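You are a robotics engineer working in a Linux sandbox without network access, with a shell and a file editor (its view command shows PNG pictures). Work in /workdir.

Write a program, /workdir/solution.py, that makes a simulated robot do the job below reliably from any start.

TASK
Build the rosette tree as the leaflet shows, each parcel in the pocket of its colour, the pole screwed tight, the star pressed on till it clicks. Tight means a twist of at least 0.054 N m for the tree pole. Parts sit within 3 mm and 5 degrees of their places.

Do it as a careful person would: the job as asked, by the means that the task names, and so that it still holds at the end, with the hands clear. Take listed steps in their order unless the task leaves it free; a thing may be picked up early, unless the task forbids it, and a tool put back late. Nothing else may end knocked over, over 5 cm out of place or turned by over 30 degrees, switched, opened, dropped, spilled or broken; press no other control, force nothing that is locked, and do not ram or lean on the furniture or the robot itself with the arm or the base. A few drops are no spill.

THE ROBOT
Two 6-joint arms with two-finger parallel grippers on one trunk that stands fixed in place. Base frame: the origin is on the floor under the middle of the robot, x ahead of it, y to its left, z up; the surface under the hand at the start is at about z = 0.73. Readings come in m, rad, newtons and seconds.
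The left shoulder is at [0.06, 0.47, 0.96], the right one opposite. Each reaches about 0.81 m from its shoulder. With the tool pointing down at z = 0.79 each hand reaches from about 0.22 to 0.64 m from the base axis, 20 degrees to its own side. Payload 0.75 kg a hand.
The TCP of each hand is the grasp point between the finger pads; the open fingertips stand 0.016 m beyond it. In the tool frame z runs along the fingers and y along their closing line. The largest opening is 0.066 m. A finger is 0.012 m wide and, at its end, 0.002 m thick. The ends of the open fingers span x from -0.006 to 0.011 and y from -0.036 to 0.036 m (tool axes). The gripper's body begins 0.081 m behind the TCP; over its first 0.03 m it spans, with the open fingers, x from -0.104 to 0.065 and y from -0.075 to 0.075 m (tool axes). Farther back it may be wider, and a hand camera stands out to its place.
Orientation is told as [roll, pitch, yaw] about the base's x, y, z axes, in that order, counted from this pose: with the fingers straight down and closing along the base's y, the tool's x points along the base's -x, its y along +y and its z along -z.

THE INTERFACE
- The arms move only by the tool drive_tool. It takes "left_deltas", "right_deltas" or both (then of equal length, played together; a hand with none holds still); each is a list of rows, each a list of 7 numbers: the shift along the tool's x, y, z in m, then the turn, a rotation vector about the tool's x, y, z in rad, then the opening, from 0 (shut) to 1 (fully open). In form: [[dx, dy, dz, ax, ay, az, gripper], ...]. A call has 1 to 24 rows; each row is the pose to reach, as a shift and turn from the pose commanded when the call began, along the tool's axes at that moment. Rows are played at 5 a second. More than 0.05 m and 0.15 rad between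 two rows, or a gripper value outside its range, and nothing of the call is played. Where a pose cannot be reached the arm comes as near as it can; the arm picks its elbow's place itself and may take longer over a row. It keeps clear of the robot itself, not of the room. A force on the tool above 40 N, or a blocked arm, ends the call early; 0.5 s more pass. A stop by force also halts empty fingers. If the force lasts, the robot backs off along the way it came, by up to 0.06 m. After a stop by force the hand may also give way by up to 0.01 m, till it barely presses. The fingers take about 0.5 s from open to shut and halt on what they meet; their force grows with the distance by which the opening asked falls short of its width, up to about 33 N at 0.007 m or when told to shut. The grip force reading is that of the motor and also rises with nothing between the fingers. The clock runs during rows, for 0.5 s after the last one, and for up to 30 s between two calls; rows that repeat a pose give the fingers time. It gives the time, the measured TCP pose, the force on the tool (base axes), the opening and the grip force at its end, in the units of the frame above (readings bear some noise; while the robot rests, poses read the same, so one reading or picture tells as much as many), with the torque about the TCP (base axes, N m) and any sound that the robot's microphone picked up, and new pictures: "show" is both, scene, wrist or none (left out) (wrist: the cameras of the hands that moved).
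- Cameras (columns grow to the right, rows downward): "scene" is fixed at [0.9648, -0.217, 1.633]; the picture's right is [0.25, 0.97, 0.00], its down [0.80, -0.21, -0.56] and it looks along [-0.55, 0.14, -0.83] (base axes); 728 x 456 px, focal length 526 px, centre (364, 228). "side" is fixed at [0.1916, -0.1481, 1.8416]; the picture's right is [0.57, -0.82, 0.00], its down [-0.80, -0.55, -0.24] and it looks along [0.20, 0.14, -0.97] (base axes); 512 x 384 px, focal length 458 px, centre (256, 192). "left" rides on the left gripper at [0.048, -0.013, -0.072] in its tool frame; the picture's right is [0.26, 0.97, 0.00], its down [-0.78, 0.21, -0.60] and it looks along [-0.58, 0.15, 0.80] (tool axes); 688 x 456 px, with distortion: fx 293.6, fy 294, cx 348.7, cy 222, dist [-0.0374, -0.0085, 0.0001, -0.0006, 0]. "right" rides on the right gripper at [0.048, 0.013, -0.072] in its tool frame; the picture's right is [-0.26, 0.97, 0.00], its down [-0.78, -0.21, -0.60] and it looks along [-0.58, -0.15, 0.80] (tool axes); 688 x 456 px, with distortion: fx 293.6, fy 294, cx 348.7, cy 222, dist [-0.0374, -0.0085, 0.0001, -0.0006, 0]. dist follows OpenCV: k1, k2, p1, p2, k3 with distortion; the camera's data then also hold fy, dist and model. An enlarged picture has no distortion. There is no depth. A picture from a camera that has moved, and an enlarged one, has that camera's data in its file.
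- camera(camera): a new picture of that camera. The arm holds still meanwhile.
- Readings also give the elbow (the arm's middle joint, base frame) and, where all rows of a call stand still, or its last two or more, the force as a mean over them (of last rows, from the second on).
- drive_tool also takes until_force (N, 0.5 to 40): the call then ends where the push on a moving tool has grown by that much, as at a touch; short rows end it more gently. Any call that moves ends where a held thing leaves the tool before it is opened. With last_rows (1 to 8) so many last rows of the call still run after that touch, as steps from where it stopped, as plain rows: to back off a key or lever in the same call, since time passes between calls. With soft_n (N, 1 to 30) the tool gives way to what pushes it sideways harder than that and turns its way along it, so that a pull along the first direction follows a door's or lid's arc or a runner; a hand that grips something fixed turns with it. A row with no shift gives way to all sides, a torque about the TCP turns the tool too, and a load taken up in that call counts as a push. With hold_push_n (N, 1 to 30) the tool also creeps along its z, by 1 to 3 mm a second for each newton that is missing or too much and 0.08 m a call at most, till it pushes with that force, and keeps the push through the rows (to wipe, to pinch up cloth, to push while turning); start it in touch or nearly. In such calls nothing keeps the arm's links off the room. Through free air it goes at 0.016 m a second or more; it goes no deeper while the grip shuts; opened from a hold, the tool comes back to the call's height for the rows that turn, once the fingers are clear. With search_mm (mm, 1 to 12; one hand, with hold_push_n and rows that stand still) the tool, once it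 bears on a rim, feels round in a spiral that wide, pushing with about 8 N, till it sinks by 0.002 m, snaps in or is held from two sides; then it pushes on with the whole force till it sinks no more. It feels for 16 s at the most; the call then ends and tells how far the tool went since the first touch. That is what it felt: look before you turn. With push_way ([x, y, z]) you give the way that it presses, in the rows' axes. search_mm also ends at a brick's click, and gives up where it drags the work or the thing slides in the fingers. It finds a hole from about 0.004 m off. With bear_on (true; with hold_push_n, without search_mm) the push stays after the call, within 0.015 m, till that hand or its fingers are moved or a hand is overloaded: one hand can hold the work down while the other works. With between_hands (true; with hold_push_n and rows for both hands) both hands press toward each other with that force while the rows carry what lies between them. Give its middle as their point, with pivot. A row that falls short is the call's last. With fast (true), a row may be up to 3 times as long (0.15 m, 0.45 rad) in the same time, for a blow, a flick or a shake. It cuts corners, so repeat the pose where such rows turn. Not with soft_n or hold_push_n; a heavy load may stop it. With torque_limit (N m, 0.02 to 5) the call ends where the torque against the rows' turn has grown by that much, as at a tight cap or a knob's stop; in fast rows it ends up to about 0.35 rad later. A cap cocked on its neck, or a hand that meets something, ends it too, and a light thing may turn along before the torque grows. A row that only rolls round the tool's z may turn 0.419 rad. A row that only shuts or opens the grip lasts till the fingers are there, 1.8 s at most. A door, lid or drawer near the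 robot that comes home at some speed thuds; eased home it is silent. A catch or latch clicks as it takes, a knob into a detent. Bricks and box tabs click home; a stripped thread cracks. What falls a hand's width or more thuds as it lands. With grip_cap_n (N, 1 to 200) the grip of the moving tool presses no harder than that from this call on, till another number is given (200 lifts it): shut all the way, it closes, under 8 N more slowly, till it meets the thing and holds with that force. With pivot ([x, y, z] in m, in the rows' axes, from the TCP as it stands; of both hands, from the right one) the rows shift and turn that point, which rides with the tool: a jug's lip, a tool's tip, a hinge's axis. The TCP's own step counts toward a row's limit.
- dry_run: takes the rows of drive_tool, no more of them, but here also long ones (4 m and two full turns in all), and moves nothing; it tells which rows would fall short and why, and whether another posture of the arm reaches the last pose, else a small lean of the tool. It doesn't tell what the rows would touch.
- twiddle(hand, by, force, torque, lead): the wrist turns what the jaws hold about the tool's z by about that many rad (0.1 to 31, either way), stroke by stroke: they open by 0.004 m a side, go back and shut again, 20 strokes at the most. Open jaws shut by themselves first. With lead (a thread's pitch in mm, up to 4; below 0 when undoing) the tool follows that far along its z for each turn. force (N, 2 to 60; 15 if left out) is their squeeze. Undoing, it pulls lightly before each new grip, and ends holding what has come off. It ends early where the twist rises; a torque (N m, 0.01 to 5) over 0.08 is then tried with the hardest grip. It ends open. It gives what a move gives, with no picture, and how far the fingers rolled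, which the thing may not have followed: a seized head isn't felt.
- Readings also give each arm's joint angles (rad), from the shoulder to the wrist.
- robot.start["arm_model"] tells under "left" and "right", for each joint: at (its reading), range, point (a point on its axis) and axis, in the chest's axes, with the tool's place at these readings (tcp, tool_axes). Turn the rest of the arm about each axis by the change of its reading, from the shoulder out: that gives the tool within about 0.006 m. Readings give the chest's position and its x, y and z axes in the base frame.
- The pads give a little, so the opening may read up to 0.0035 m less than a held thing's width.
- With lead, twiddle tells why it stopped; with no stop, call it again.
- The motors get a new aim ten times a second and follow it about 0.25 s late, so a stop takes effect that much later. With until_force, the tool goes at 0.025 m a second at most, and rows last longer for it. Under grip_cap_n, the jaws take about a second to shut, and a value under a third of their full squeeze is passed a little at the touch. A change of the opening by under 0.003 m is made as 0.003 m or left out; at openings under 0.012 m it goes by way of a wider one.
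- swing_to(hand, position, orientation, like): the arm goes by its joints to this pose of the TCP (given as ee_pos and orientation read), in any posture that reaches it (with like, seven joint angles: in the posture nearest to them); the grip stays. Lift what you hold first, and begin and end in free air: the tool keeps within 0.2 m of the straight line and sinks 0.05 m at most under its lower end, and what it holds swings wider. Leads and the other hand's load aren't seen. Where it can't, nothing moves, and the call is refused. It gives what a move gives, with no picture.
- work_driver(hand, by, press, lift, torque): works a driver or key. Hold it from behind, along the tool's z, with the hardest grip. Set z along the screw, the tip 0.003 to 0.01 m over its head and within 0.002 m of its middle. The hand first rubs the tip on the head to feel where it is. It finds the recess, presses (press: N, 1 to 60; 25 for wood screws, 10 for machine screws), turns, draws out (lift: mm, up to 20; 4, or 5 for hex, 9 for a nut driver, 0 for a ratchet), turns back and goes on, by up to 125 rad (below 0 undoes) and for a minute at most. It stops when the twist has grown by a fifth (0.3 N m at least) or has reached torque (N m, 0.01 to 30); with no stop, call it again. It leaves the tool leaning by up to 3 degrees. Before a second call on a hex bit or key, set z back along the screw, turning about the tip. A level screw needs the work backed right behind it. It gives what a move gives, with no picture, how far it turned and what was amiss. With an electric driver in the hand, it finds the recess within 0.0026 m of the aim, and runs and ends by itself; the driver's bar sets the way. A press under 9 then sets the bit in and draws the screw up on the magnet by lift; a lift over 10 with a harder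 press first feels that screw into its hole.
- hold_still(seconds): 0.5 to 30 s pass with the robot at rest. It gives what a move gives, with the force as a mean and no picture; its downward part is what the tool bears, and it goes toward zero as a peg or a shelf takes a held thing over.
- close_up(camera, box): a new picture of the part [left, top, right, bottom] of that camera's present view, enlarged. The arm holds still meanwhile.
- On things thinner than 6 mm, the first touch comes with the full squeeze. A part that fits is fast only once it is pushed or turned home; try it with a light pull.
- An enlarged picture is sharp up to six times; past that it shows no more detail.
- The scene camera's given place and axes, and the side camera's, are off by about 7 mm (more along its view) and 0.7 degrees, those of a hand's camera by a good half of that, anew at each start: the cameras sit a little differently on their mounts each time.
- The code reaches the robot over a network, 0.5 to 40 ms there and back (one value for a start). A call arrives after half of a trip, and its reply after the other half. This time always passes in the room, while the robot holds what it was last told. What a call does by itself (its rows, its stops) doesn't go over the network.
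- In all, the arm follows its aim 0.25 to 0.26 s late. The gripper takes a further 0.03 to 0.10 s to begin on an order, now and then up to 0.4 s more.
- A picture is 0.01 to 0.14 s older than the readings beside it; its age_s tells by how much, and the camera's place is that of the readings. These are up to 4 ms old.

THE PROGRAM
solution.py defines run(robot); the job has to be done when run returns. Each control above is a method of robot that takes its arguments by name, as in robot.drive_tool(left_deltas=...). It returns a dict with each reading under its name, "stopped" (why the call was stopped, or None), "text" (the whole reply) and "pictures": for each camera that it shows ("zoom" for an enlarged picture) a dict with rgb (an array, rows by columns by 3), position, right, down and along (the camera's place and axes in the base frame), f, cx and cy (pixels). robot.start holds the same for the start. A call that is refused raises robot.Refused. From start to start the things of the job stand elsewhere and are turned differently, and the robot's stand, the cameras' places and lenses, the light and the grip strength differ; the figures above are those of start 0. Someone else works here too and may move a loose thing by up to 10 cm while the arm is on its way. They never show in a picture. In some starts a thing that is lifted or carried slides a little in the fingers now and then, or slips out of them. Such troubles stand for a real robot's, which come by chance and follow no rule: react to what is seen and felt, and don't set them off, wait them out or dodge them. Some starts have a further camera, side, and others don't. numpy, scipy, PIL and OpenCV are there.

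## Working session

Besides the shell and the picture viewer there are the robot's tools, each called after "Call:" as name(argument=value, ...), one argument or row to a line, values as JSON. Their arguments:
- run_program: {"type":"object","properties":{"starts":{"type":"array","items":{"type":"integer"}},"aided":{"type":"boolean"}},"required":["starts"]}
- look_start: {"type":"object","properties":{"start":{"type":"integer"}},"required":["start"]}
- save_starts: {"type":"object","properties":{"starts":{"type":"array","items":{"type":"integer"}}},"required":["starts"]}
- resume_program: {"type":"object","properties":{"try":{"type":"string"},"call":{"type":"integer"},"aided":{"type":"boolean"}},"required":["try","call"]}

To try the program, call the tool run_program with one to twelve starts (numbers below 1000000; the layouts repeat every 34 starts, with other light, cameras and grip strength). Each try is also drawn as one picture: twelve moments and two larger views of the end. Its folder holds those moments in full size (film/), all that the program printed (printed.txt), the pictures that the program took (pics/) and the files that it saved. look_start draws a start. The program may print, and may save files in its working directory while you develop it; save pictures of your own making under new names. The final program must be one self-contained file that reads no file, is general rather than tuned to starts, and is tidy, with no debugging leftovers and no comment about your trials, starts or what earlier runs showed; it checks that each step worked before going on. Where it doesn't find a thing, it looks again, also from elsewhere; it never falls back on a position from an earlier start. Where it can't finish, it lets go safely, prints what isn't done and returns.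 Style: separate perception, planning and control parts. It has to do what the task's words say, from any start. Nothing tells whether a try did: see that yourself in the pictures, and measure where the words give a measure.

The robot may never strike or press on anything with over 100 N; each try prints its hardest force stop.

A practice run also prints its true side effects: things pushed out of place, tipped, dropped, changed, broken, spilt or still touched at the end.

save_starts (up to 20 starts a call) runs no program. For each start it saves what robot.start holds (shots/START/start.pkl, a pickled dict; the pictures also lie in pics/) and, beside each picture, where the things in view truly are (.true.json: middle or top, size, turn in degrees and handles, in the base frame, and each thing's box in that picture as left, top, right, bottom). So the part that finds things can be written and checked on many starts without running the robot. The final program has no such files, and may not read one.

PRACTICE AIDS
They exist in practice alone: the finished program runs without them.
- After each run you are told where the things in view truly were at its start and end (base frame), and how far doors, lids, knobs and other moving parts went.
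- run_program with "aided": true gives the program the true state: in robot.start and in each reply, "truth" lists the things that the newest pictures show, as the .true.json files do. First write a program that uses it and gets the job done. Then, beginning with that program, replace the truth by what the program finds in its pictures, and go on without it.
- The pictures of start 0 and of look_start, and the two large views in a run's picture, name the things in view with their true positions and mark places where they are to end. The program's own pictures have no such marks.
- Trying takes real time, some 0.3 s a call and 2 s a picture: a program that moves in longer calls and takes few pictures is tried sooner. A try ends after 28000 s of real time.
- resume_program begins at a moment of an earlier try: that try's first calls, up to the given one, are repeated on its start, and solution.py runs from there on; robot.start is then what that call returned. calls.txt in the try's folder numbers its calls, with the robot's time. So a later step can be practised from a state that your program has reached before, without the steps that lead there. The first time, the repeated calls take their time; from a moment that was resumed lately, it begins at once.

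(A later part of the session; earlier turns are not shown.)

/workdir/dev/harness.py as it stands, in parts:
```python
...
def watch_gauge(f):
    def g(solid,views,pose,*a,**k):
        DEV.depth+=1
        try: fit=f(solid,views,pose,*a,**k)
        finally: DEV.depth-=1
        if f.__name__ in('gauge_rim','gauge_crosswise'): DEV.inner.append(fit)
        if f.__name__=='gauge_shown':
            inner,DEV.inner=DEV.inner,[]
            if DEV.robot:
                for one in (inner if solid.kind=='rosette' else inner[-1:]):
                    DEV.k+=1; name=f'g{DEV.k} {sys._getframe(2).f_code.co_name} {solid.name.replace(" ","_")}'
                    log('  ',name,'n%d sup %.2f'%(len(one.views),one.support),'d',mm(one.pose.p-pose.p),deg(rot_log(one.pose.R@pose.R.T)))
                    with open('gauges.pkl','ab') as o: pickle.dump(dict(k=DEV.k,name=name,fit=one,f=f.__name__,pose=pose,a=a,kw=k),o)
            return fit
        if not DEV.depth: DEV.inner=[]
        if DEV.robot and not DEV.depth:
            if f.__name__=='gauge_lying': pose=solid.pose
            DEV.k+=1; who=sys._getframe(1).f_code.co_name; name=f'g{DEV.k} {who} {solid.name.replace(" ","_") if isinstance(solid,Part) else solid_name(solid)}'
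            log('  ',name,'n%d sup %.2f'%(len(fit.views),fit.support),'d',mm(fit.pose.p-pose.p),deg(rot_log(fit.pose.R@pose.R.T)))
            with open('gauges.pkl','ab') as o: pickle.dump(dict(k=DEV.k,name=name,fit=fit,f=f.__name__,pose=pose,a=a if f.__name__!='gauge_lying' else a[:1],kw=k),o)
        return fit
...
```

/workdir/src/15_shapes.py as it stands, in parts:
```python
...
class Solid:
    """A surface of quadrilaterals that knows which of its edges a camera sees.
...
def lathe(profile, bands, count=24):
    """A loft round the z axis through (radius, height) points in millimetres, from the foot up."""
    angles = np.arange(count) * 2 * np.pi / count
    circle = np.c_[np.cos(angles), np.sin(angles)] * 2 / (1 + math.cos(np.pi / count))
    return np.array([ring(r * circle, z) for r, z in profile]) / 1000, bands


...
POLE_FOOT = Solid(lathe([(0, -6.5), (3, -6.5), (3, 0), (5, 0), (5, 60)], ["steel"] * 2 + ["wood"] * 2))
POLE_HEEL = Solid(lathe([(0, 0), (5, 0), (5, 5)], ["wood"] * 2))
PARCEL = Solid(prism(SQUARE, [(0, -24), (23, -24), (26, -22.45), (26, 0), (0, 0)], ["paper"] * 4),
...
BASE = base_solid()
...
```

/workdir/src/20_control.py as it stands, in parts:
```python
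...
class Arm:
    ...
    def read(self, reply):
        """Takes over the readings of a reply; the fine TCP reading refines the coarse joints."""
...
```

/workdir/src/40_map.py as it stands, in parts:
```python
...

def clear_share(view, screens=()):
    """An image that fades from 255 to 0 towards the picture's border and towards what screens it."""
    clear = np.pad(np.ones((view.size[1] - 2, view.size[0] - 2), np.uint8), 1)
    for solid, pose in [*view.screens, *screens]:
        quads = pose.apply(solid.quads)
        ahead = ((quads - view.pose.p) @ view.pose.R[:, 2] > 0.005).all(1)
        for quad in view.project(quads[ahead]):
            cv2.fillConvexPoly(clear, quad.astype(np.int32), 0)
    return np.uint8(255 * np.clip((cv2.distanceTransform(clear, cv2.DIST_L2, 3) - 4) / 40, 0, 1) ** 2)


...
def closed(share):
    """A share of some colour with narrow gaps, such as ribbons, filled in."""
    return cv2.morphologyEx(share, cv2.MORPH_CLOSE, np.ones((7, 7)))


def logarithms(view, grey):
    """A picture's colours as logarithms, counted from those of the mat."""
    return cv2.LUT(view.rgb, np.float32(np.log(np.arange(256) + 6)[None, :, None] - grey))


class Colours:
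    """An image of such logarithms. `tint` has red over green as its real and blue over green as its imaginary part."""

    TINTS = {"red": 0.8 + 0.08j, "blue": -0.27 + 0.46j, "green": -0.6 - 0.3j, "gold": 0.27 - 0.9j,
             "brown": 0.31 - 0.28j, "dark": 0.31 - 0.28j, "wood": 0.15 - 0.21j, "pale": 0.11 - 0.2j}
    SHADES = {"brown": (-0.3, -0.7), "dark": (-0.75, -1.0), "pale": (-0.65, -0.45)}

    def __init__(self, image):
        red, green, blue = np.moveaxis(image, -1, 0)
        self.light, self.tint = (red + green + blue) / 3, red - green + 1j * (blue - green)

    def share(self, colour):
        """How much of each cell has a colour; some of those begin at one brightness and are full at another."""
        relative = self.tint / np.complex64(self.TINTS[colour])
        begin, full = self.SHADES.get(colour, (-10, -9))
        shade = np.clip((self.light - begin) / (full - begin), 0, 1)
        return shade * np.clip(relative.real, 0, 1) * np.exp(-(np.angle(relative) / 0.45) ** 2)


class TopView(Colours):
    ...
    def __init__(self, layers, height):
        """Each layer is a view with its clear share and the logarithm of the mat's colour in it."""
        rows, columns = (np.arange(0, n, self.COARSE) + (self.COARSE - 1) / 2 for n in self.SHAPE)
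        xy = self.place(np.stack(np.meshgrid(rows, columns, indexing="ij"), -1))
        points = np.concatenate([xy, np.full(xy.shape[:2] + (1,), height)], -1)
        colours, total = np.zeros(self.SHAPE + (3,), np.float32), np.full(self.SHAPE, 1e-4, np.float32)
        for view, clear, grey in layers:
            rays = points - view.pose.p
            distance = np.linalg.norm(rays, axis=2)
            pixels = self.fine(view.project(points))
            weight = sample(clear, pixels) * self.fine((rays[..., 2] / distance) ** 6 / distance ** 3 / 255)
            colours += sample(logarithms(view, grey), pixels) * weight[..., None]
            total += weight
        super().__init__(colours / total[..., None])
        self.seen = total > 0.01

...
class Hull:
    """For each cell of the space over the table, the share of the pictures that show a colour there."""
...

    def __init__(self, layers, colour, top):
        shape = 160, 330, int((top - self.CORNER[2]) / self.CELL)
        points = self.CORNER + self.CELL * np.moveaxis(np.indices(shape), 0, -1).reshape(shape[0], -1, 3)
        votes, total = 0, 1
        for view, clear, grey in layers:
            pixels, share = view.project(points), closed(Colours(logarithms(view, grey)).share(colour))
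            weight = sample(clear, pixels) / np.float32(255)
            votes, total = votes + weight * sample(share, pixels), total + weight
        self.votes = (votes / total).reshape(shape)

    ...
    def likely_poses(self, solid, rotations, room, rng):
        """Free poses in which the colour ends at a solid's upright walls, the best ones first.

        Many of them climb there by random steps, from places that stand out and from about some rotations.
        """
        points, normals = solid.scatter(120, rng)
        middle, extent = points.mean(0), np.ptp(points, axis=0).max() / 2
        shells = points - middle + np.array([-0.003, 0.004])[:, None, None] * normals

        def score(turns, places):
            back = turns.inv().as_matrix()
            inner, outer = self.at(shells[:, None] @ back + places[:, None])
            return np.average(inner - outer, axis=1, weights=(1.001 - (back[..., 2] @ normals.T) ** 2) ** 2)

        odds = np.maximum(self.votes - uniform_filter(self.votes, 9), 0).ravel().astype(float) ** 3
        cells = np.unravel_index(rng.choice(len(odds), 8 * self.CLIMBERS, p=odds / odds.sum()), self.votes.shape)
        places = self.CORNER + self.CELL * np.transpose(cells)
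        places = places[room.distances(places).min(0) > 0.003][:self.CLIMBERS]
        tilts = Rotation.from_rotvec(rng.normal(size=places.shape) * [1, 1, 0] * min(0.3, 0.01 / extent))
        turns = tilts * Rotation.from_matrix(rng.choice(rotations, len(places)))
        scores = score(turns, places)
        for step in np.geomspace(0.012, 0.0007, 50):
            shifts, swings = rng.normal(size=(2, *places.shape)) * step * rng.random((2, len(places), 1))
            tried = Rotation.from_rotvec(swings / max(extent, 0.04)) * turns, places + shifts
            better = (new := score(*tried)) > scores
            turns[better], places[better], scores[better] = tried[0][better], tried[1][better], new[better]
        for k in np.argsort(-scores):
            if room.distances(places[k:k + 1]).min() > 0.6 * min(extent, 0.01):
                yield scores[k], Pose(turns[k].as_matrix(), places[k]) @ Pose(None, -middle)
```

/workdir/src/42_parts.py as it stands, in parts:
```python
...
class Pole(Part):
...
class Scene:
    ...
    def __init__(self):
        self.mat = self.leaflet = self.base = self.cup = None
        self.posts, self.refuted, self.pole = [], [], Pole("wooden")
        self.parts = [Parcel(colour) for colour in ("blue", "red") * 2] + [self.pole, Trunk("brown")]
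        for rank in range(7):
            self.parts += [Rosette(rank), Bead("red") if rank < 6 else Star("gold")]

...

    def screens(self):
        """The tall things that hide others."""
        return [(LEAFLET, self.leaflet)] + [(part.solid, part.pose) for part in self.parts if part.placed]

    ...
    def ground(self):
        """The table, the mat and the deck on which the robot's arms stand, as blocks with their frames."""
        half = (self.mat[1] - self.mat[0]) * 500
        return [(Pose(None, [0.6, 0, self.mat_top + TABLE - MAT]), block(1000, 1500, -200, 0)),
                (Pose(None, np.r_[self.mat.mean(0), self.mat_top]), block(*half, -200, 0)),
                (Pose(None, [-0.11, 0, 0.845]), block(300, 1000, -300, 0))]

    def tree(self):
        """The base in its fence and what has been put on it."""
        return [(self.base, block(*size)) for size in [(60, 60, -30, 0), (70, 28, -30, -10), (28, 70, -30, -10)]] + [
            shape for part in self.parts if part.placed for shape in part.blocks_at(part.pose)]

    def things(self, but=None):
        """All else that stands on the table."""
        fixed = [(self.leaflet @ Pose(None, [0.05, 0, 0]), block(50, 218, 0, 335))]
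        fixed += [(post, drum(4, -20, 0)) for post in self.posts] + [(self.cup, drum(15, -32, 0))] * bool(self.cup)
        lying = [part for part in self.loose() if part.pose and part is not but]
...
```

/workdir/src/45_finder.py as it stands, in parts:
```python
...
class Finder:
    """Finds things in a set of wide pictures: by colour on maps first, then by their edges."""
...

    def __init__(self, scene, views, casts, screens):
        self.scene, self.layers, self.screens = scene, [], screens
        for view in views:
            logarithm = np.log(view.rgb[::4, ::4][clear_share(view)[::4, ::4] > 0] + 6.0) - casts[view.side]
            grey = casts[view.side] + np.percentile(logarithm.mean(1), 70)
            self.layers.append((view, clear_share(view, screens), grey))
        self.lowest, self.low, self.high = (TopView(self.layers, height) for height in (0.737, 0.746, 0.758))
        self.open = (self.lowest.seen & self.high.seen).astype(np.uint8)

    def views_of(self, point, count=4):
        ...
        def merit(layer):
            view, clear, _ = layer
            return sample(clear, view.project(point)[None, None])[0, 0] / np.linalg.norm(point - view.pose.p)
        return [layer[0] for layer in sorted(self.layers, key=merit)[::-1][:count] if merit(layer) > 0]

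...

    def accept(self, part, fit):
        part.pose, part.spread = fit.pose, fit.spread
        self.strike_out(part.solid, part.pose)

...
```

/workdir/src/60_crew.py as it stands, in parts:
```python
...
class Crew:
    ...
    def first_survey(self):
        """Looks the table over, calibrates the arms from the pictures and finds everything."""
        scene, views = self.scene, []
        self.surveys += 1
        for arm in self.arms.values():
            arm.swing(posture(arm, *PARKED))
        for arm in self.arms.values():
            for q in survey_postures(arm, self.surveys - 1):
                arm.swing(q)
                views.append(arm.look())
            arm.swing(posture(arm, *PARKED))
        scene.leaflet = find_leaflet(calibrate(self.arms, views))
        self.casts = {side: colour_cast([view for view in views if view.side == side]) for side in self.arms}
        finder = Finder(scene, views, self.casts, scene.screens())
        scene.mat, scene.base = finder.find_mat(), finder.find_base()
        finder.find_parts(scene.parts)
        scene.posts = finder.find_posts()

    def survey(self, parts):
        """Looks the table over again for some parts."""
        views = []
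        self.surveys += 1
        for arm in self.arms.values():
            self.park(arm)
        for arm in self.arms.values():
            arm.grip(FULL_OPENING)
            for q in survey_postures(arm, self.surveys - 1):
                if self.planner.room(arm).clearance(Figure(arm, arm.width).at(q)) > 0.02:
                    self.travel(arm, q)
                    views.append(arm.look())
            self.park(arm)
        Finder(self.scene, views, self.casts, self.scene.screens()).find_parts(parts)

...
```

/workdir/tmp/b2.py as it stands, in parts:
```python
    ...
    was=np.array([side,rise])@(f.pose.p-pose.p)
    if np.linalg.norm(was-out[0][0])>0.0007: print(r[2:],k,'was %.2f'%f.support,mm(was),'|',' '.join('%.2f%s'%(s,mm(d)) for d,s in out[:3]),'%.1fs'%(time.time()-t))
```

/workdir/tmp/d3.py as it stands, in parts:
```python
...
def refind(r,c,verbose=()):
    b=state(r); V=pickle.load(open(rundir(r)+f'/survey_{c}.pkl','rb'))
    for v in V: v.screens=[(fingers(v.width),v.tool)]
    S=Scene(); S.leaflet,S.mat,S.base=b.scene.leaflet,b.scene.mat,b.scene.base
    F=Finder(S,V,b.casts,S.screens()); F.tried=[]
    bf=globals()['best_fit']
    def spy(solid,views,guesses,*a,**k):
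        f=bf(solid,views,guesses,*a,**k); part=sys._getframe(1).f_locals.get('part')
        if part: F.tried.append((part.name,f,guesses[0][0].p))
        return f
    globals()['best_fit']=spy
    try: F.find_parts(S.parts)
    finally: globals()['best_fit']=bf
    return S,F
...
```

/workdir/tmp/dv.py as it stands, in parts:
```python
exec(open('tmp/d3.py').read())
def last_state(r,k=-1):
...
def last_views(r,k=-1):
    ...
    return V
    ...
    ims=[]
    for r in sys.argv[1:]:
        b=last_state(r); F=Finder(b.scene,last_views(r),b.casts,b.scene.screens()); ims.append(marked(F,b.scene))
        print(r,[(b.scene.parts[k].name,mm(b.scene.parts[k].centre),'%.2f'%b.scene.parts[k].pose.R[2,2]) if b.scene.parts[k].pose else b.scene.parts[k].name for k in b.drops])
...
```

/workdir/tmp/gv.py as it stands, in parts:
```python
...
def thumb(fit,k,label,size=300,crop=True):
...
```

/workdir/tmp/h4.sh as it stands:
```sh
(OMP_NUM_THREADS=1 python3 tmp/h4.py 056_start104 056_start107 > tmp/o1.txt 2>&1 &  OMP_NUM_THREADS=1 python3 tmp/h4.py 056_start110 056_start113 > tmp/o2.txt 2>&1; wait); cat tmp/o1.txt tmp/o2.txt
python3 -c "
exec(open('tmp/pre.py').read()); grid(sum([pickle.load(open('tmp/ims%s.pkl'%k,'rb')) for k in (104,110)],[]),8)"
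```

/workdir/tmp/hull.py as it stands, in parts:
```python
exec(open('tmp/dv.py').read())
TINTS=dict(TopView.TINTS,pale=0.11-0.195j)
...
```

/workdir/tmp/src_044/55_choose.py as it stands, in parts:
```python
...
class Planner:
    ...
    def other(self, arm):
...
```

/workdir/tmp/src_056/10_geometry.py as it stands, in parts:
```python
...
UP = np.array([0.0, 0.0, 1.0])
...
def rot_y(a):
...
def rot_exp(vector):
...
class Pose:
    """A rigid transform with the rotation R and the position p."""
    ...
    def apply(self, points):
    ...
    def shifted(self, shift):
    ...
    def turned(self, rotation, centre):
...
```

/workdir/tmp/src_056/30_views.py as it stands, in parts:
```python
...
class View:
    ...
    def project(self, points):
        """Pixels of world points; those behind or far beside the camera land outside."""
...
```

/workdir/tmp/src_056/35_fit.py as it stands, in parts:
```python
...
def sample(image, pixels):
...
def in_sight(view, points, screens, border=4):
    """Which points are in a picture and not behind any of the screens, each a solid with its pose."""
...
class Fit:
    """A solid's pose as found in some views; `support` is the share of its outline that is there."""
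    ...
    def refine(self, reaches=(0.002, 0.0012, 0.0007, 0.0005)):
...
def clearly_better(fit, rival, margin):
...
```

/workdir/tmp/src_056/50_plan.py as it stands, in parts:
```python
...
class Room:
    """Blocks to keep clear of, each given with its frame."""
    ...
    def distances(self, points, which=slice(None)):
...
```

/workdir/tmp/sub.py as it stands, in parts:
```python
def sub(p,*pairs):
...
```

View /workdir/tmp/a.png

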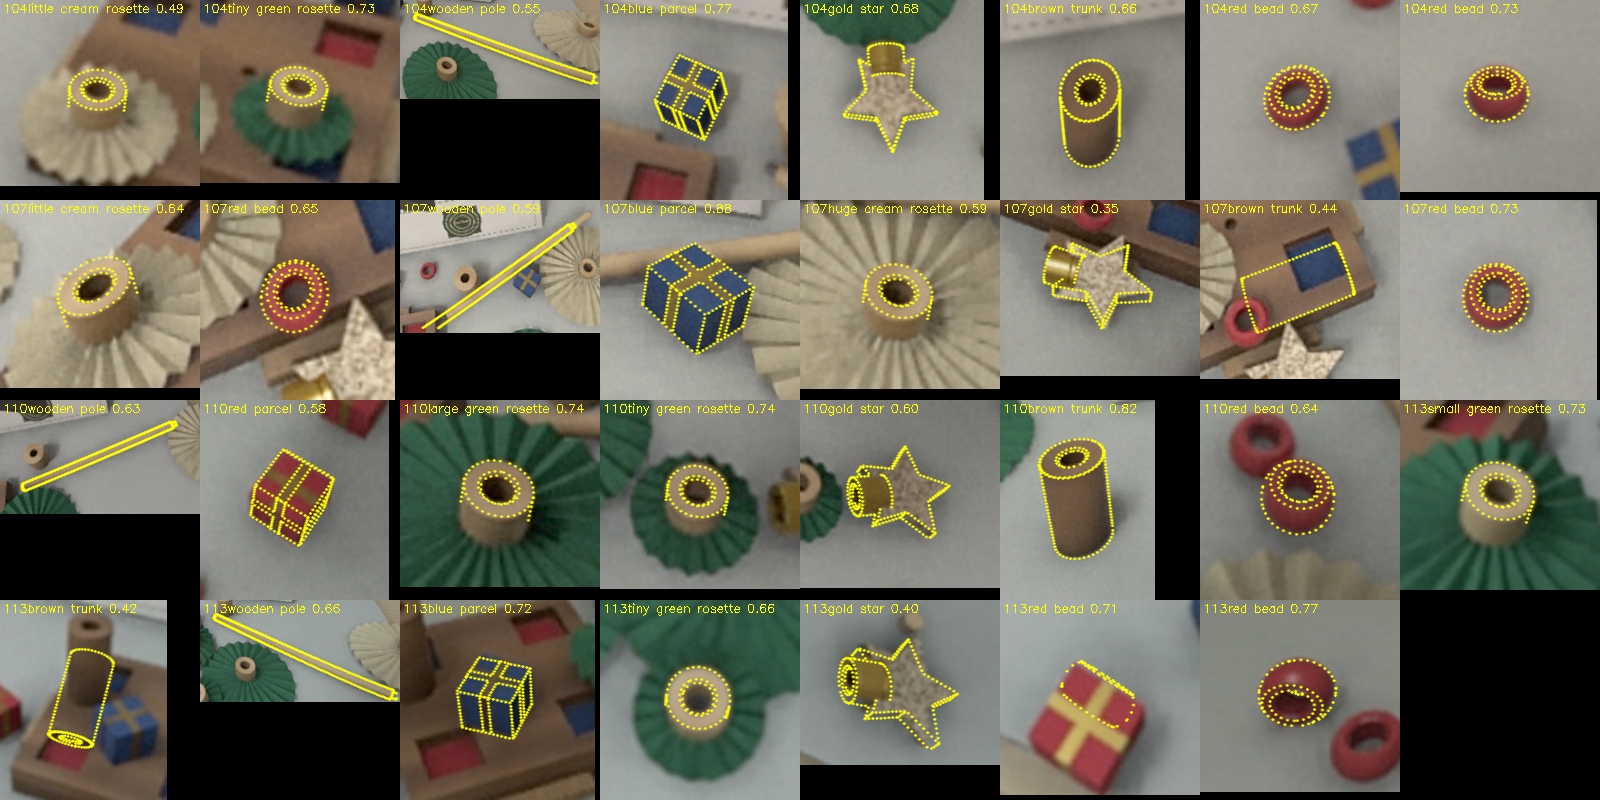

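```bash
cd /workdir && cat > tmp/ed.py <<'E'
exec(open('tmp/sub.py').read())
sub('src/15_shapes.py','''POLE_HEEL = ''','''POLE_ENDS = Solid(lathe([(0, -236.5), (3, -236.5), (3, -230), (5, -230), (5, -220), (5, -10), (5, -1.8), (3.2, 0),
                         (0, 0)], ["steel"] * 2 + ["wood"] * 2 + [None] + ["wood"] * 3))
POLE_HEEL = ''')
sub('src/40_map.py',
'''def clear_share(view, screens=()):
    """An image that fades from 255 to 0 towards the picture's border and towards what screens it."""
    clear = np.pad(np.ones((view.size[1] - 2, view.size[0] - 2), np.uint8), 1)
    for solid, pose in [*view.screens, *screens]:
        quads = pose.apply(solid.quads)
        ahead = ((quads - view.pose.p) @ view.pose.R[:, 2] > 0.005).all(1)
        for quad in view.project(quads[ahead]):
            cv2.fillConvexPoly(clear, quad.astype(np.int32), 0)
    return np.uint8(255 * np.clip((cv2.distanceTransform(clear, cv2.DIST_L2, 3) - 4) / 40, 0, 1) ** 2)
''','''def margins(view, screens):
    """How far each pixel is from the picture's border and from some screens."""
    clear = np.pad(np.ones((view.size[1] - 2, view.size[0] - 2), np.uint8), 1)
    for solid, pose in screens:
        quads = pose.apply(solid.quads)
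        ahead = ((quads - view.pose.p) @ view.pose.R[:, 2] > 0.005).all(1)
        for quad in view.project(quads[ahead]):
            cv2.fillConvexPoly(clear, quad.astype(np.int32), 0)
    return cv2.distanceTransform(clear, cv2.DIST_L2, 3)


def clear_share(view, screens=()):
    """An image that fades from 255 to 0 towards the picture's border and towards what screens it."""
    return np.uint8(255 * np.clip((margins(view, [*view.screens, *screens]) - 4) / 40, 0, 1) ** 2)
''',
'''"dark": 0.31 - 0.28j, "wood": 0.15 - 0.21j, "pale": 0.11 - 0.2j}''','''"wood": 0.15 - 0.21j, "cream": 0.11 - 0.2j}''',
'''"dark": (-0.75, -1.0), "pale": (-0.65, -0.45)}''','''"cream": (-0.65, -0.45)}''',
'''    def __init__(self, layers, colour, top):
''','''    def __init__(self, layers, colour, known, top):
        """The colour of some `known` things, each a solid with its pose, does not count."""
''',
'''        for view, clear, grey in layers:
            pixels, share = view.project(points), closed(Colours(logarithms(view, grey)).share(colour))
            weight = sample(clear, pixels) / np.float32(255)
''','''        for view, _, grey in layers:
            share = closed(Colours(logarithms(view, grey)).share(colour) * (margins(view, known) > 3))
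            pixels = view.project(points)
            weight = sample(clear_share(view), pixels) / np.float32(255)
''',
'''        """Free poses in which the colour ends at a solid's upright walls, the best ones first.
''','''        """Free poses in which the colour ends at a solid's upright walls: by places, each with its score, best first.
''',
'''        for k in np.argsort(-scores):
            if room.distances(places[k:k + 1]).min() > 0.6 * min(extent, 0.01):
                yield scores[k], Pose(turns[k].as_matrix(), places[k]) @ Pose(None, -middle)
''','''        order = np.argsort(-scores)
        order = order[room.distances(places[order]).min(0) > 0.005]
        while len(order):
            near = np.linalg.norm(places[order] - places[order[0]], axis=1) < 0.015
            yield scores[order[0]], [Pose(turns[k].as_matrix(), places[k]) @ Pose(None, -middle) for k in order[near]]
            order = order[~near]
''')
sub('src/42_parts.py','Pole("wooden")','Pole("wood")',
'''    def screens(self):
''','''    def doubts(self, place):
        """How often a close look has not found a part at about some place."""
        return sum(np.linalg.norm(place[:2] - refuted) <= 0.015 for refuted in self.refuted)

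    def screens(self):
''')
sub('src/45_finder.py',
'''    def __init__(self, scene, views, casts, screens):
        self.scene, self.layers, self.screens = scene, [], screens
''','''    def __init__(self, scene, views, casts, seed):
        self.scene, self.layers, self.screens, self.rng = scene, [], scene.screens(), np.random.default_rng(seed)
''','clear_share(view, screens), grey','clear_share(view, self.screens), grey',
'''            return sample(clear, view.project(point)[None, None])[0, 0] / np.linalg.norm(point - view.pose.p)
''','''            share = sample(clear, view.project(point)[None, None])[0, 0] / 255
            in_front = in_sight(view, point[None], [*view.screens, *self.screens], 30)[0]
            return max(share, 0.2 * in_front) / np.linalg.norm(point - view.pose.p)
''',
'''    def accept(self, part, fit):
''','''    def polish(self, part, fit):
        """Tries a fit again from poses round about it, and with the part on each of its other sides."""
        corners = part.solid.quads.reshape(-1, 3)
        middle, size = (corners.min(0) + corners.max(0)) / 2, np.ptp(corners, axis=0)
        sides = [Pose().turned(R, middle) for R in Rotation.create_group("O").as_matrix()]
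        if part.kind == "pole":
            starts = [fit.pose @ side.shifted(shift * UP) for side in (Pose(), Pose().turned(rot_y(np.pi), middle))
                      for shift in np.arange(-0.05, 0.05, 0.002)]
            ends = [Fit(POLE_ENDS, fit.views, start, [0.002] * 3 + [0.01] * 3).refine() for start in starts]
            return self.fit(part, [(max(ends, key=lambda end: end.support).pose, [0.001] * 3 + [0.01] * 3)], 0)
        for _ in range(3):
            changes = [Pose(None, 0.1 * size * shift).turned(rot_exp(0.15 * turn), middle)
                       for shift, turn in self.rng.normal(size=(60, 2, 3))]
            guesses = [(fit.pose @ change, fit.spread) for change in changes + sides * (part.kind == "parcel")]
            fit = clearly_better(fit, self.fit(part, guesses, 0.004), 0)
        return fit

    def fit_fallen(self, part):
        """Fits a part that may lean or lie on other things, wherever its colour is not accounted for; or gives None."""
        scene, shape, rotations = self.scene, part.coloured, [R for R, _ in part.rests + part.falls]
        known = [(other.solid, other.pose) for other in scene.parts if other.pose and other.colour == part.colour]
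        top = max([scene.base.p[2], *(other.pose.p[2] for other in scene.parts[5:] if other.placed)]) + 0.06
        hull = Hull(self.layers, part.colour, known + [(BASE, scene.base)] * (part.colour == "brown"), top)
        room, rated = Room(scene.ground() + scene.tree() + scene.things()), []
        for score, poses in itertools.islice(hull.likely_poses(shape, rotations, room, self.rng), 6):
            place = poses[0].apply(shape.middle)
            tilts, rises = self.rng.normal(0, [0.25, 0.25, 0.1], (200, 3)), self.rng.uniform(-0.012, 0.004, 200)
            poses[40:] = [Pose(rot_exp(tilt) @ R, place + rise * UP) @ Pose(None, -shape.middle)
                          for tilt, rise, R in zip(tilts, rises, self.rng.choice(rotations, 200))]
            fit = self.fit(part, [(pose, [0.005] * 3 + [0.15] * 3) for pose in poses], 0.006)
            rated.append((fit.support * score * 0.7 ** scene.doubts(fit.pose.apply([0, 0, part.middle])), fit))
        merit, fit = max(rated, key=lambda pair: pair[0], default=(0, None))
        return self.polish(part, fit) if merit > 0.05 else None

    def accept(self, part, fit):
''')
E
python3 tmp/ed.py; sed -i 's/Finder(scene, views, self.casts, scene.screens())/Finder(scene, views, self.casts, self.surveys)/; s/Finder(self.scene, views, self.casts, self.scene.screens())/Finder(self.scene, views, self.casts, self.surveys)/' src/60_crew.py; sed -i 's/,b.casts,S.screens())/,b.casts,1)/; s/,b.casts,b.scene.screens())/,b.casts,1)/' tmp/d3.py tmp/dv.py
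cat > tmp/h4.py <<'E'
exec(open('tmp/dv.py').read())
BAD={'104':['little cream rosette'],'107':['little cream rosette','wooden pole'],'110':[],'113':['brown trunk']}
def setup(r):
    b=last_state(r); S=b.scene; F=Finder(S,last_views(r),b.casts,1); S.cup=last_state(r,-2).scene.cup; S.pole.colour='wood'; S.refuted=[]
    for p in S.parts:
        if p.pose and (p.name in BAD[r[-3:]] or p.pose.p[0]>0.8): p.pose=None
    return b,S,F
_lp=Hull.likely_poses; SC=[]
def lp(s,*a):
    SC.clear()
    for x in _lp(s,*a): SC.append('%.2f'%x[0]); yield x
Hull.likely_poses=lp
_po=Finder.polish
def po(s,part,fit): SC.append('was %.2f'%fit.support); return _po(s,part,fit)
Finder.polish=po
if sys.argv[0].endswith('h4.py'):
  ims=[]
  for r in sys.argv[1:]:
    b,S,F=setup(r)
    for p in sorted([S.parts[k] for k in b.drops]+[S.parts[5]]*(r[-3:]=='110'),key=lambda p:-1 if not p.pose else Finder.ORDER.index(p.kind)):
        was,p.pose=p.pose,None
        t=time.time(); f=F.fit_fallen(p)
        print(r[-3:],p.name[:12],np.round(was.apply(p.solid.middle)*1e3).astype(int) if was else '','%.0fs'%(time.time()-t),*SC[:3],SC[-1],*(['sup %.2f'%f.support,np.round(f.pose.apply(p.solid.middle)*1e3).astype(int),'z%.2f'%f.pose.R[2,2]] if f else []),flush=True)
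        if f: ims+= [thumb(f,j,r[-3:]+p.name+' %.2f'%f.support,200) for j in range(1)]
        p.pose=f.pose if f and f.support>p.sure else was
  pickle.dump(ims,open('tmp/ims%s.pkl'%sys.argv[1][-3:],'wb'))
E
bash tmp/h4.sh
```

```text
104 little cream  17s 0.52 0.29 0.28 was 0.52 sup 0.52 [480  26 779] z0.99
104 tiny green r  17s 0.40 0.32 0.28 was 0.72 sup 0.74 [501 -33 776] z1.00
104 wooden pole  25s 0.55 0.49 0.47 was 0.59 sup 0.54 [ 564 -188  742] z0.00
104 blue parcel [612 -46 751] 21s 0.32 0.20 0.20 was 0.75 sup 0.79 [612 -47 750] z1.00
104 gold star [ 433 -142  746] 25s 0.36 0.20 0.18 was 0.67 sup 0.67 [ 433 -141  746] z-0.14
104 brown trunk [609 152 772] 22s 0.30 0.25 0.25 was 0.73 sup 0.90 [608 152 750] z-1.00
104 red bead [379  83 742] 17s 0.44 0.22 0.22 was 0.67 sup 0.70 [379  83 743] z0.99
104 red bead [500 256 741] 18s 0.41 0.24 0.24 was 0.69 sup 0.71 [500 255 741] z0.97
107 little cream  18s 0.56 0.30 0.29 was 0.64 sup 0.68 [453 -30 779] z1.00
107 red bead  19s 0.38 0.27 0.24 was 0.63 sup 0.64 [417 -58 765] z0.98
107 wooden pole  25s 0.40 0.38 0.35 was 0.66 sup 0.66 [ 557 -223  745] z0.03
107 blue parcel [ 539 -242  753] 18s 0.39 0.29 0.26 was 0.89 sup 0.92 [ 540 -242  753] z1.00
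107 huge cream r [ 538 -320  759] 16s 0.37 0.28 0.24 was 0.60 sup 0.60 [ 538 -320  759] z0.99
107 gold star [387 -54 748] 21s 0.45 0.21 0.17 was 0.48 sup 0.79 [388 -55 748] z0.16
107 brown trunk [590 -24 749] 19s 0.37 0.22 0.19 was 0.85 sup 0.85 [590 -24 749] z-0.01
107 red bead [334 -22 743] 14s 0.44 0.25 0.25 was 0.72 sup 0.74 [334 -22 744] z1.00
110 wooden pole  27s 0.51 0.46 0.44 was 0.59 sup 0.58 [ 599 -217  749] z0.00
110 red parcel [366  -1 753] 21s 0.30 0.27 0.25 was 0.84 sup 0.84 [366  -1 754] z1.00
110 large green  [ 523 -114  760] 18s 0.60 0.34 0.25 was 0.73 sup 0.74 [ 514 -112  771] z0.97
110 tiny green r [ 450 -152  756] 18s 0.46 0.32 0.27 was 0.74 sup 0.75 [ 450 -152  756] z1.00
110 gold star [ 433 -186  748] 24s 0.38 0.14 0.14 was 0.37 sup 0.64 [ 433 -187  749] z-0.14
110 brown trunk [550 218 774] 21s 0.30 0.26 0.24 was 0.90 sup 0.93 [550 218 751] z-1.00
110 red bead [487 109 742] 17s 0.42 0.30 0.23 was 0.65 sup 0.67 [486 109 742] z0.99
113 small green   18s 0.47 0.33 0.31 was 0.75 sup 0.75 [506 -88 777] z0.93
113 brown trunk  22s 0.17 0.17 0.16 was 0.44 sup 0.74 [535  32 799] z1.00
113 wooden pole  27s 0.52 0.49 0.46 was 0.65 sup 0.65 [ 552 -185  745] z-0.00
113 blue parcel [498  -3 779] 19s 0.33 0.30 0.29 was 0.76 sup 0.77 [499  -3 778] z1.00
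113 tiny green r [ 441 -126  762] 15s 0.42 0.27 0.24 was 0.68 sup 0.68 [ 440 -125  763] z0.99
113 gold star [ 334 -148  748] 17s 0.47 0.26 0.26 was 0.62 sup 0.71 [ 334 -148  748] z-0.13
113 red bead [469 125 746] 17s 0.41 0.30 0.23 was 0.67 sup 0.70 [469 125 746] z0.99
113 red bead [551 216 749] 16s 0.47 0.28 0.21 was 0.78 sup 0.82 [549 216 751] z0.03
```

View /workdir/tmp/a.png

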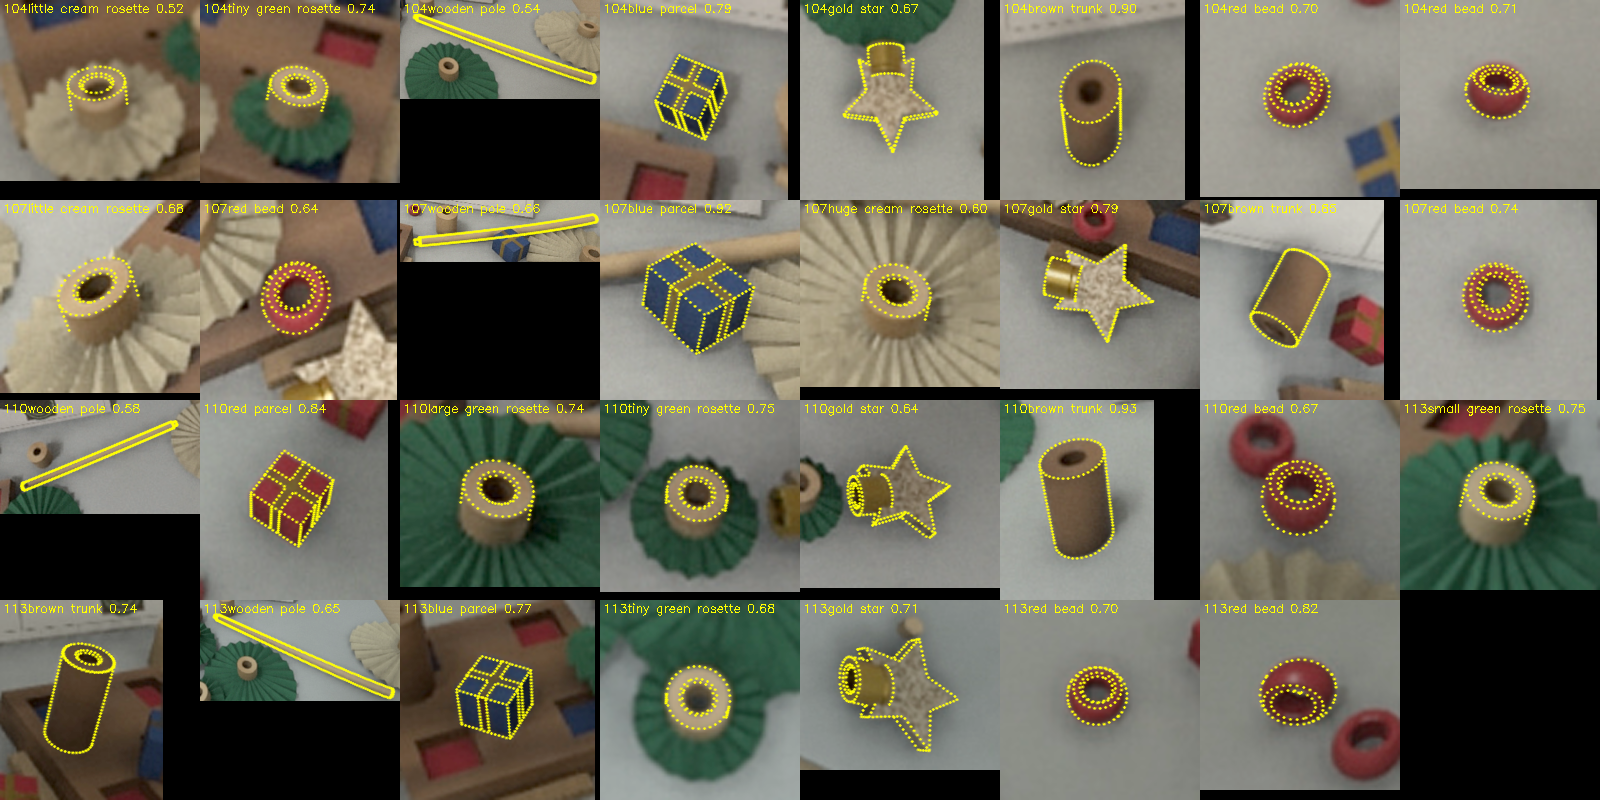

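```bash
cd /workdir && wc -l src/* && cat src/45_finder*
```

```text
    18 src/00_header.py
   147 src/10_geometry.py
   192 src/15_shapes.py
   288 src/20_control.py
   140 src/30_views.py
   139 src/35_fit.py
   181 src/40_map.py
   275 src/42_parts.py
   197 src/45_finder.py
   143 src/47_gauge.py
   126 src/50_plan.py
    70 src/52_sights.py
   198 src/55_choose.py
   175 src/60_crew.py
   452 src/65_build.py
  2741 total
# =============================================================================================
# Perception: finding things
# =============================================================================================

def find_leaflet(points):
    """The pose of the middle of the leaflet's foot, from the many features on its sloping face."""
    points = points[(points[:, 2] > MAT + 0.05) & (points[:, 0] > 0.5) & (points[:, 0] < 0.95)]
    if len(points) < 30:
        raise Trouble("the leaflet is not in sight")
    trios = points[np.random.default_rng(0).integers(len(points), size=(200, 3))]
    normals = unit(np.cross(trios[:, 1] - trios[:, 0], trios[:, 2] - trios[:, 0]) + 1e-12)
    near = np.abs(points @ normals.T - (trios[:, 0] * normals).sum(1)) < 0.003
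    face = points[near[:, near.sum(0).argmax()]]
    middle = face.mean(0)
    behind = np.linalg.svd(face - middle, full_matrices=False)[2][2]
    behind *= -np.sign(behind[2])
    across = unit(np.cross(UP, behind))
    upward = np.cross(behind, across)
    middle += across * np.percentile((face - middle) @ across, [0.5, 99.5]).mean()
    return Pose(np.c_[behind, across, upward], middle - upward * (middle[2] - MAT) / upward[2])


class Finder:
    """Finds things in a set of wide pictures: by colour on maps first, then by their edges."""

    ORDER = ["parcel", "rosette", "star", "trunk", "bead", "pole"]

    def __init__(self, scene, views, casts, seed):
        self.scene, self.layers, self.screens, self.rng = scene, [], scene.screens(), np.random.default_rng(seed)
        for view in views:
            logarithm = np.log(view.rgb[::4, ::4][clear_share(view)[::4, ::4] > 0] + 6.0) - casts[view.side]
            grey = casts[view.side] + np.percentile(logarithm.mean(1), 70)
            self.layers.append((view, clear_share(view, self.screens), grey))
        self.lowest, self.low, self.high = (TopView(self.layers, height) for height in (0.737, 0.746, 0.758))
        self.open = (self.lowest.seen & self.high.seen).astype(np.uint8)

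    def views_of(self, point, count=4):
        """The views that show a point best."""
        def merit(layer):
            view, clear, _ = layer
            share = sample(clear, view.project(point)[None, None])[0, 0] / 255
            in_front = in_sight(view, point[None], [*view.screens, *self.screens], 30)[0]
            return max(share, 0.2 * in_front) / np.linalg.norm(point - view.pose.p)
        return [layer[0] for layer in sorted(self.layers, key=merit)[::-1][:count] if merit(layer) > 0]

    def strike_out(self, solid, pose, margin=3):
        """Keeps further finds away from the place of a known thing."""
        outline = cv2.convexHull(TopView.cell(pose.apply(solid.quads.reshape(-1, 3)))[:, ::-1].astype(np.int32))
        cv2.fillConvexPoly(self.open, outline, 0)
        cv2.polylines(self.open, [outline], True, 0, 2 * margin)

    def peaks(self, score, least, count=12):
        """The highest scores, with their places, where nothing has been found yet."""
        score = np.where(self.open, score, 0)
        for _ in range(count):
            cell = np.unravel_index(score.argmax(), score.shape)
            if score[cell] < least:
                break
            yield score[cell], TopView.place(cell)
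            cv2.circle(score, (int(cell[1]), int(cell[0])), 12, 0, -1)

    def find_mat(self):
        """The corners of the rectangle that holds most grey and least wood."""
        grey = 1 - 2 * np.clip(self.low.share("wood") + self.low.share("brown"), 0, 1)
        grey = np.where(self.low.seen & (self.low.light > -0.45), grey, 0)
        ends = [(200, 450), (300, 900)]
        for axis in (1, 0, 1):
            running = np.cumsum(np.take(grey, range(*ends[1 - axis]), 1 - axis).sum(1 - axis))
            last = (running - np.minimum.accumulate(running)).argmax()
            ends[axis] = running[:last].argmin(), last
        return TopView.place(np.array(ends).T + 0.5)

    def find_base(self):
        """The base's pose, turned so that its pockets' colours are those of POCKETS."""
        shares = {colour: self.high.share(colour) for colour in ("brown", "red", "blue")}
        for _, xy in self.peaks(cv2.blur(np.maximum.reduce(list(shares.values())), (120, 120)), 0.4):
            guesses = [(Pose(R, np.r_[xy, height]), [0.006] * 3 + [0.02, 0.02, 0.3])
                       for R, height in turned_rests(rot_z(-np.pi / 4), MAT + BASE_HEIGHT, np.pi / 2)]
            fit = best_fit(BASE, self.views_of(guesses[0][0].p, 6), guesses, 0.01)
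            if fit.support > 0.5:
                def agreement(pose):
                    return sum(mean_within(shares[colour], 8)[tuple(TopView.cell(pose.apply(place)))]
                               for colour, place in POCKETS)
                return max((fit.pose @ Pose(rot_z(a)) for a in (0, np.pi / 2)), key=agreement)
        raise Trouble("the base is not in sight")

    def likeness(self, part):
        """A map of how much each cell looks like the middle of a part, and the least that counts."""
        size = part.radius * 1000
        if part.kind == "rosette":
            green = self.low.share("green")
            if part.colour == "green":
                return mean_within(green, size - 2, 14) - mean_within(green, size + 8, size + 2), 0.45
            spokes = [top.spokes(size - 4, 15) - top.spokes(size + 3, size - 3) / 2 for top in (self.low, self.lowest)]
            return np.maximum(*spokes) + self.high.holes() - mean_within(green, size), 0.35
        tint, inner, outer, least = {"parcel": (part.colour, 15, 22, 0.25), "star": ("gold", 7, 14, 0.3),
                                     "trunk": ("brown", 12, 28, 0.4), "bead": ("red", 11, 16, 0.2),
                                     "pole": ("wood", 13, 22, 0.3)}[part.kind]
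        shares = [top.share(tint) for top in (self.low, self.lowest if part.kind == "bead" else self.high)]
        if part.kind == "parcel":
            shares = map(closed, shares)
        return np.maximum(*(mean_within(s, inner) - mean_within(s, outer + 6, outer) for s in shares)), least

    def has_size(self, rosette, xy):
        """Whether the rim of a rosette at some place fits this one best among those of its colour."""
        rivals = [part for part in self.scene.parts if (part.kind, part.colour) == (rosette.kind, rosette.colour)]
        return rosette is max(rivals, key=lambda part: self.low.rim(xy, part.radius) + self.lowest.rim(xy, part.radius))

    def fit(self, part, guesses, reach):
        views = self.views_of(guesses[0][0].apply(part.solid.middle))
        return best_fit(part.solid, views, guesses, reach, self.screens)

    def fit_resting(self, part, xy):
        """Fits a part at a place as it usually lies, or as fallen over where that is clearly better."""
        fit = self.fit(part, list(self.scene.resting_poses(part, xy, part.rests)), 0.008)
        if part.falls and fit.support < part.sure + 0.1:
            fit = clearly_better(fit, self.fit(part, list(self.scene.resting_poses(part, xy, part.falls)), 0.008), 0.15)
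        return fit

    def polish(self, part, fit):
        """Tries a fit again from poses round about it, and with the part on each of its other sides."""
        corners = part.solid.quads.reshape(-1, 3)
        middle, size = (corners.min(0) + corners.max(0)) / 2, np.ptp(corners, axis=0)
        sides = [Pose().turned(R, middle) for R in Rotation.create_group("O").as_matrix()]
        if part.kind == "pole":
            starts = [fit.pose @ side.shifted(shift * UP) for side in (Pose(), Pose().turned(rot_y(np.pi), middle))
                      for shift in np.arange(-0.05, 0.05, 0.002)]
            ends = [Fit(POLE_ENDS, fit.views, start, [0.002] * 3 + [0.01] * 3).refine() for start in starts]
            return self.fit(part, [(max(ends, key=lambda end: end.support).pose, [0.001] * 3 + [0.01] * 3)], 0)
        for _ in range(3):
            changes = [Pose(None, 0.1 * size * shift).turned(rot_exp(0.15 * turn), middle)
                       for shift, turn in self.rng.normal(size=(60, 2, 3))]
            guesses = [(fit.pose @ change, fit.spread) for change in changes + sides * (part.kind == "parcel")]
            fit = clearly_better(fit, self.fit(part, guesses, 0.004), 0)
        return fit

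    def fit_fallen(self, part):
        """Fits a part that may lean or lie on other things, wherever its colour is not accounted for; or gives None."""
        scene, shape, rotations = self.scene, part.coloured, [R for R, _ in part.rests + part.falls]
        known = [(other.solid, other.pose) for other in scene.parts if other.pose and other.colour == part.colour]
        top = max([scene.base.p[2], *(other.pose.p[2] for other in scene.parts[5:] if other.placed)]) + 0.06
        hull = Hull(self.layers, part.colour, known + [(BASE, scene.base)] * (part.colour == "brown"), top)
        room, rated = Room(scene.ground() + scene.tree() + scene.things()), []
        for score, poses in itertools.islice(hull.likely_poses(shape, rotations, room, self.rng), 6):
            place = poses[0].apply(shape.middle)
            tilts, rises = self.rng.normal(0, [0.25, 0.25, 0.1], (200, 3)), self.rng.uniform(-0.012, 0.004, 200)
            poses[40:] = [Pose(rot_exp(tilt) @ R, place + rise * UP) @ Pose(None, -shape.middle)
                          for tilt, rise, R in zip(tilts, rises, self.rng.choice(rotations, 200))]
            fit = self.fit(part, [(pose, [0.005] * 3 + [0.15] * 3) for pose in poses], 0.006)
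            rated.append((fit.support * score * 0.7 ** scene.doubts(fit.pose.apply([0, 0, part.middle])), fit))
        merit, fit = max(rated, key=lambda pair: pair[0], default=(0, None))
        return self.polish(part, fit) if merit > 0.05 else None

    def accept(self, part, fit):
        part.pose, part.spread = fit.pose, fit.spread
        self.strike_out(part.solid, part.pose)

    def seek(self, part):
        """Takes the first clear fit at a likely place, or else the best one that no close look has refuted."""
        doubtful = []
        for likeness, xy in self.peaks(*self.likeness(part)):
            if part.kind == "rosette" and not self.has_size(part, xy):
                continue
            fit = self.fit_resting(part, xy)
            if fit.support > part.sure:
                return self.accept(part, fit)
            refuted = any(np.linalg.norm(xy - place) <= 0.015 for place in self.scene.refuted)
            if fit.support > 0.55 * part.sure and not refuted:
                doubtful.append((likeness * fit.support / (1 + 10 * max(0, self.scene.beyond_mat(xy)[0] - 0.1)), fit))
        if doubtful:
            self.accept(part, max(doubtful, key=lambda pair: pair[0])[1])

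    def find_parts(self, parts):
        """Confirms the parts that have a pose, unless their place is out of sight, and seeks the others."""
        for part in self.scene.parts:
            if part.placed:
                self.strike_out(part.solid, part.pose)
            elif part in parts and part.pose and len(self.views_of(part.centre)) > 1:
                fit, part.pose = self.fit(part, [(part.pose, part.spread)], 0.004), None
                if fit.support > 0.8 * part.sure:
                    self.accept(part, fit)
        for kind in self.ORDER:
            for part in parts:
                if part.kind == kind and not part.pose:
                    self.seek(part)
            self.strike_out(BASE, self.scene.base, 10)
        if self.scene.pole in parts and self.scene.pole.pose:
            self.scene.cup = Pose(None, np.r_[self.scene.pole.centre[:2], self.scene.mat_top + 0.032])

    def find_posts(self):
        """The poses of small wooden pegs that stand on the mat."""
        wood, posts = self.low.share("wood"), []
        for _, xy in self.peaks(mean_within(wood, 4) - 2 * mean_within(wood, 12, 7), 0.15):
            guess = Pose(None, np.r_[xy, self.scene.mat_top + 0.009])
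            fit = best_fit(POST, self.views_of(guess.p), [(guess, [0.005] * 3 + [0.004] * 3)], 0.006, self.screens)
            posts += [fit.pose] * int(fit.support > 0.6)
        return posts
```

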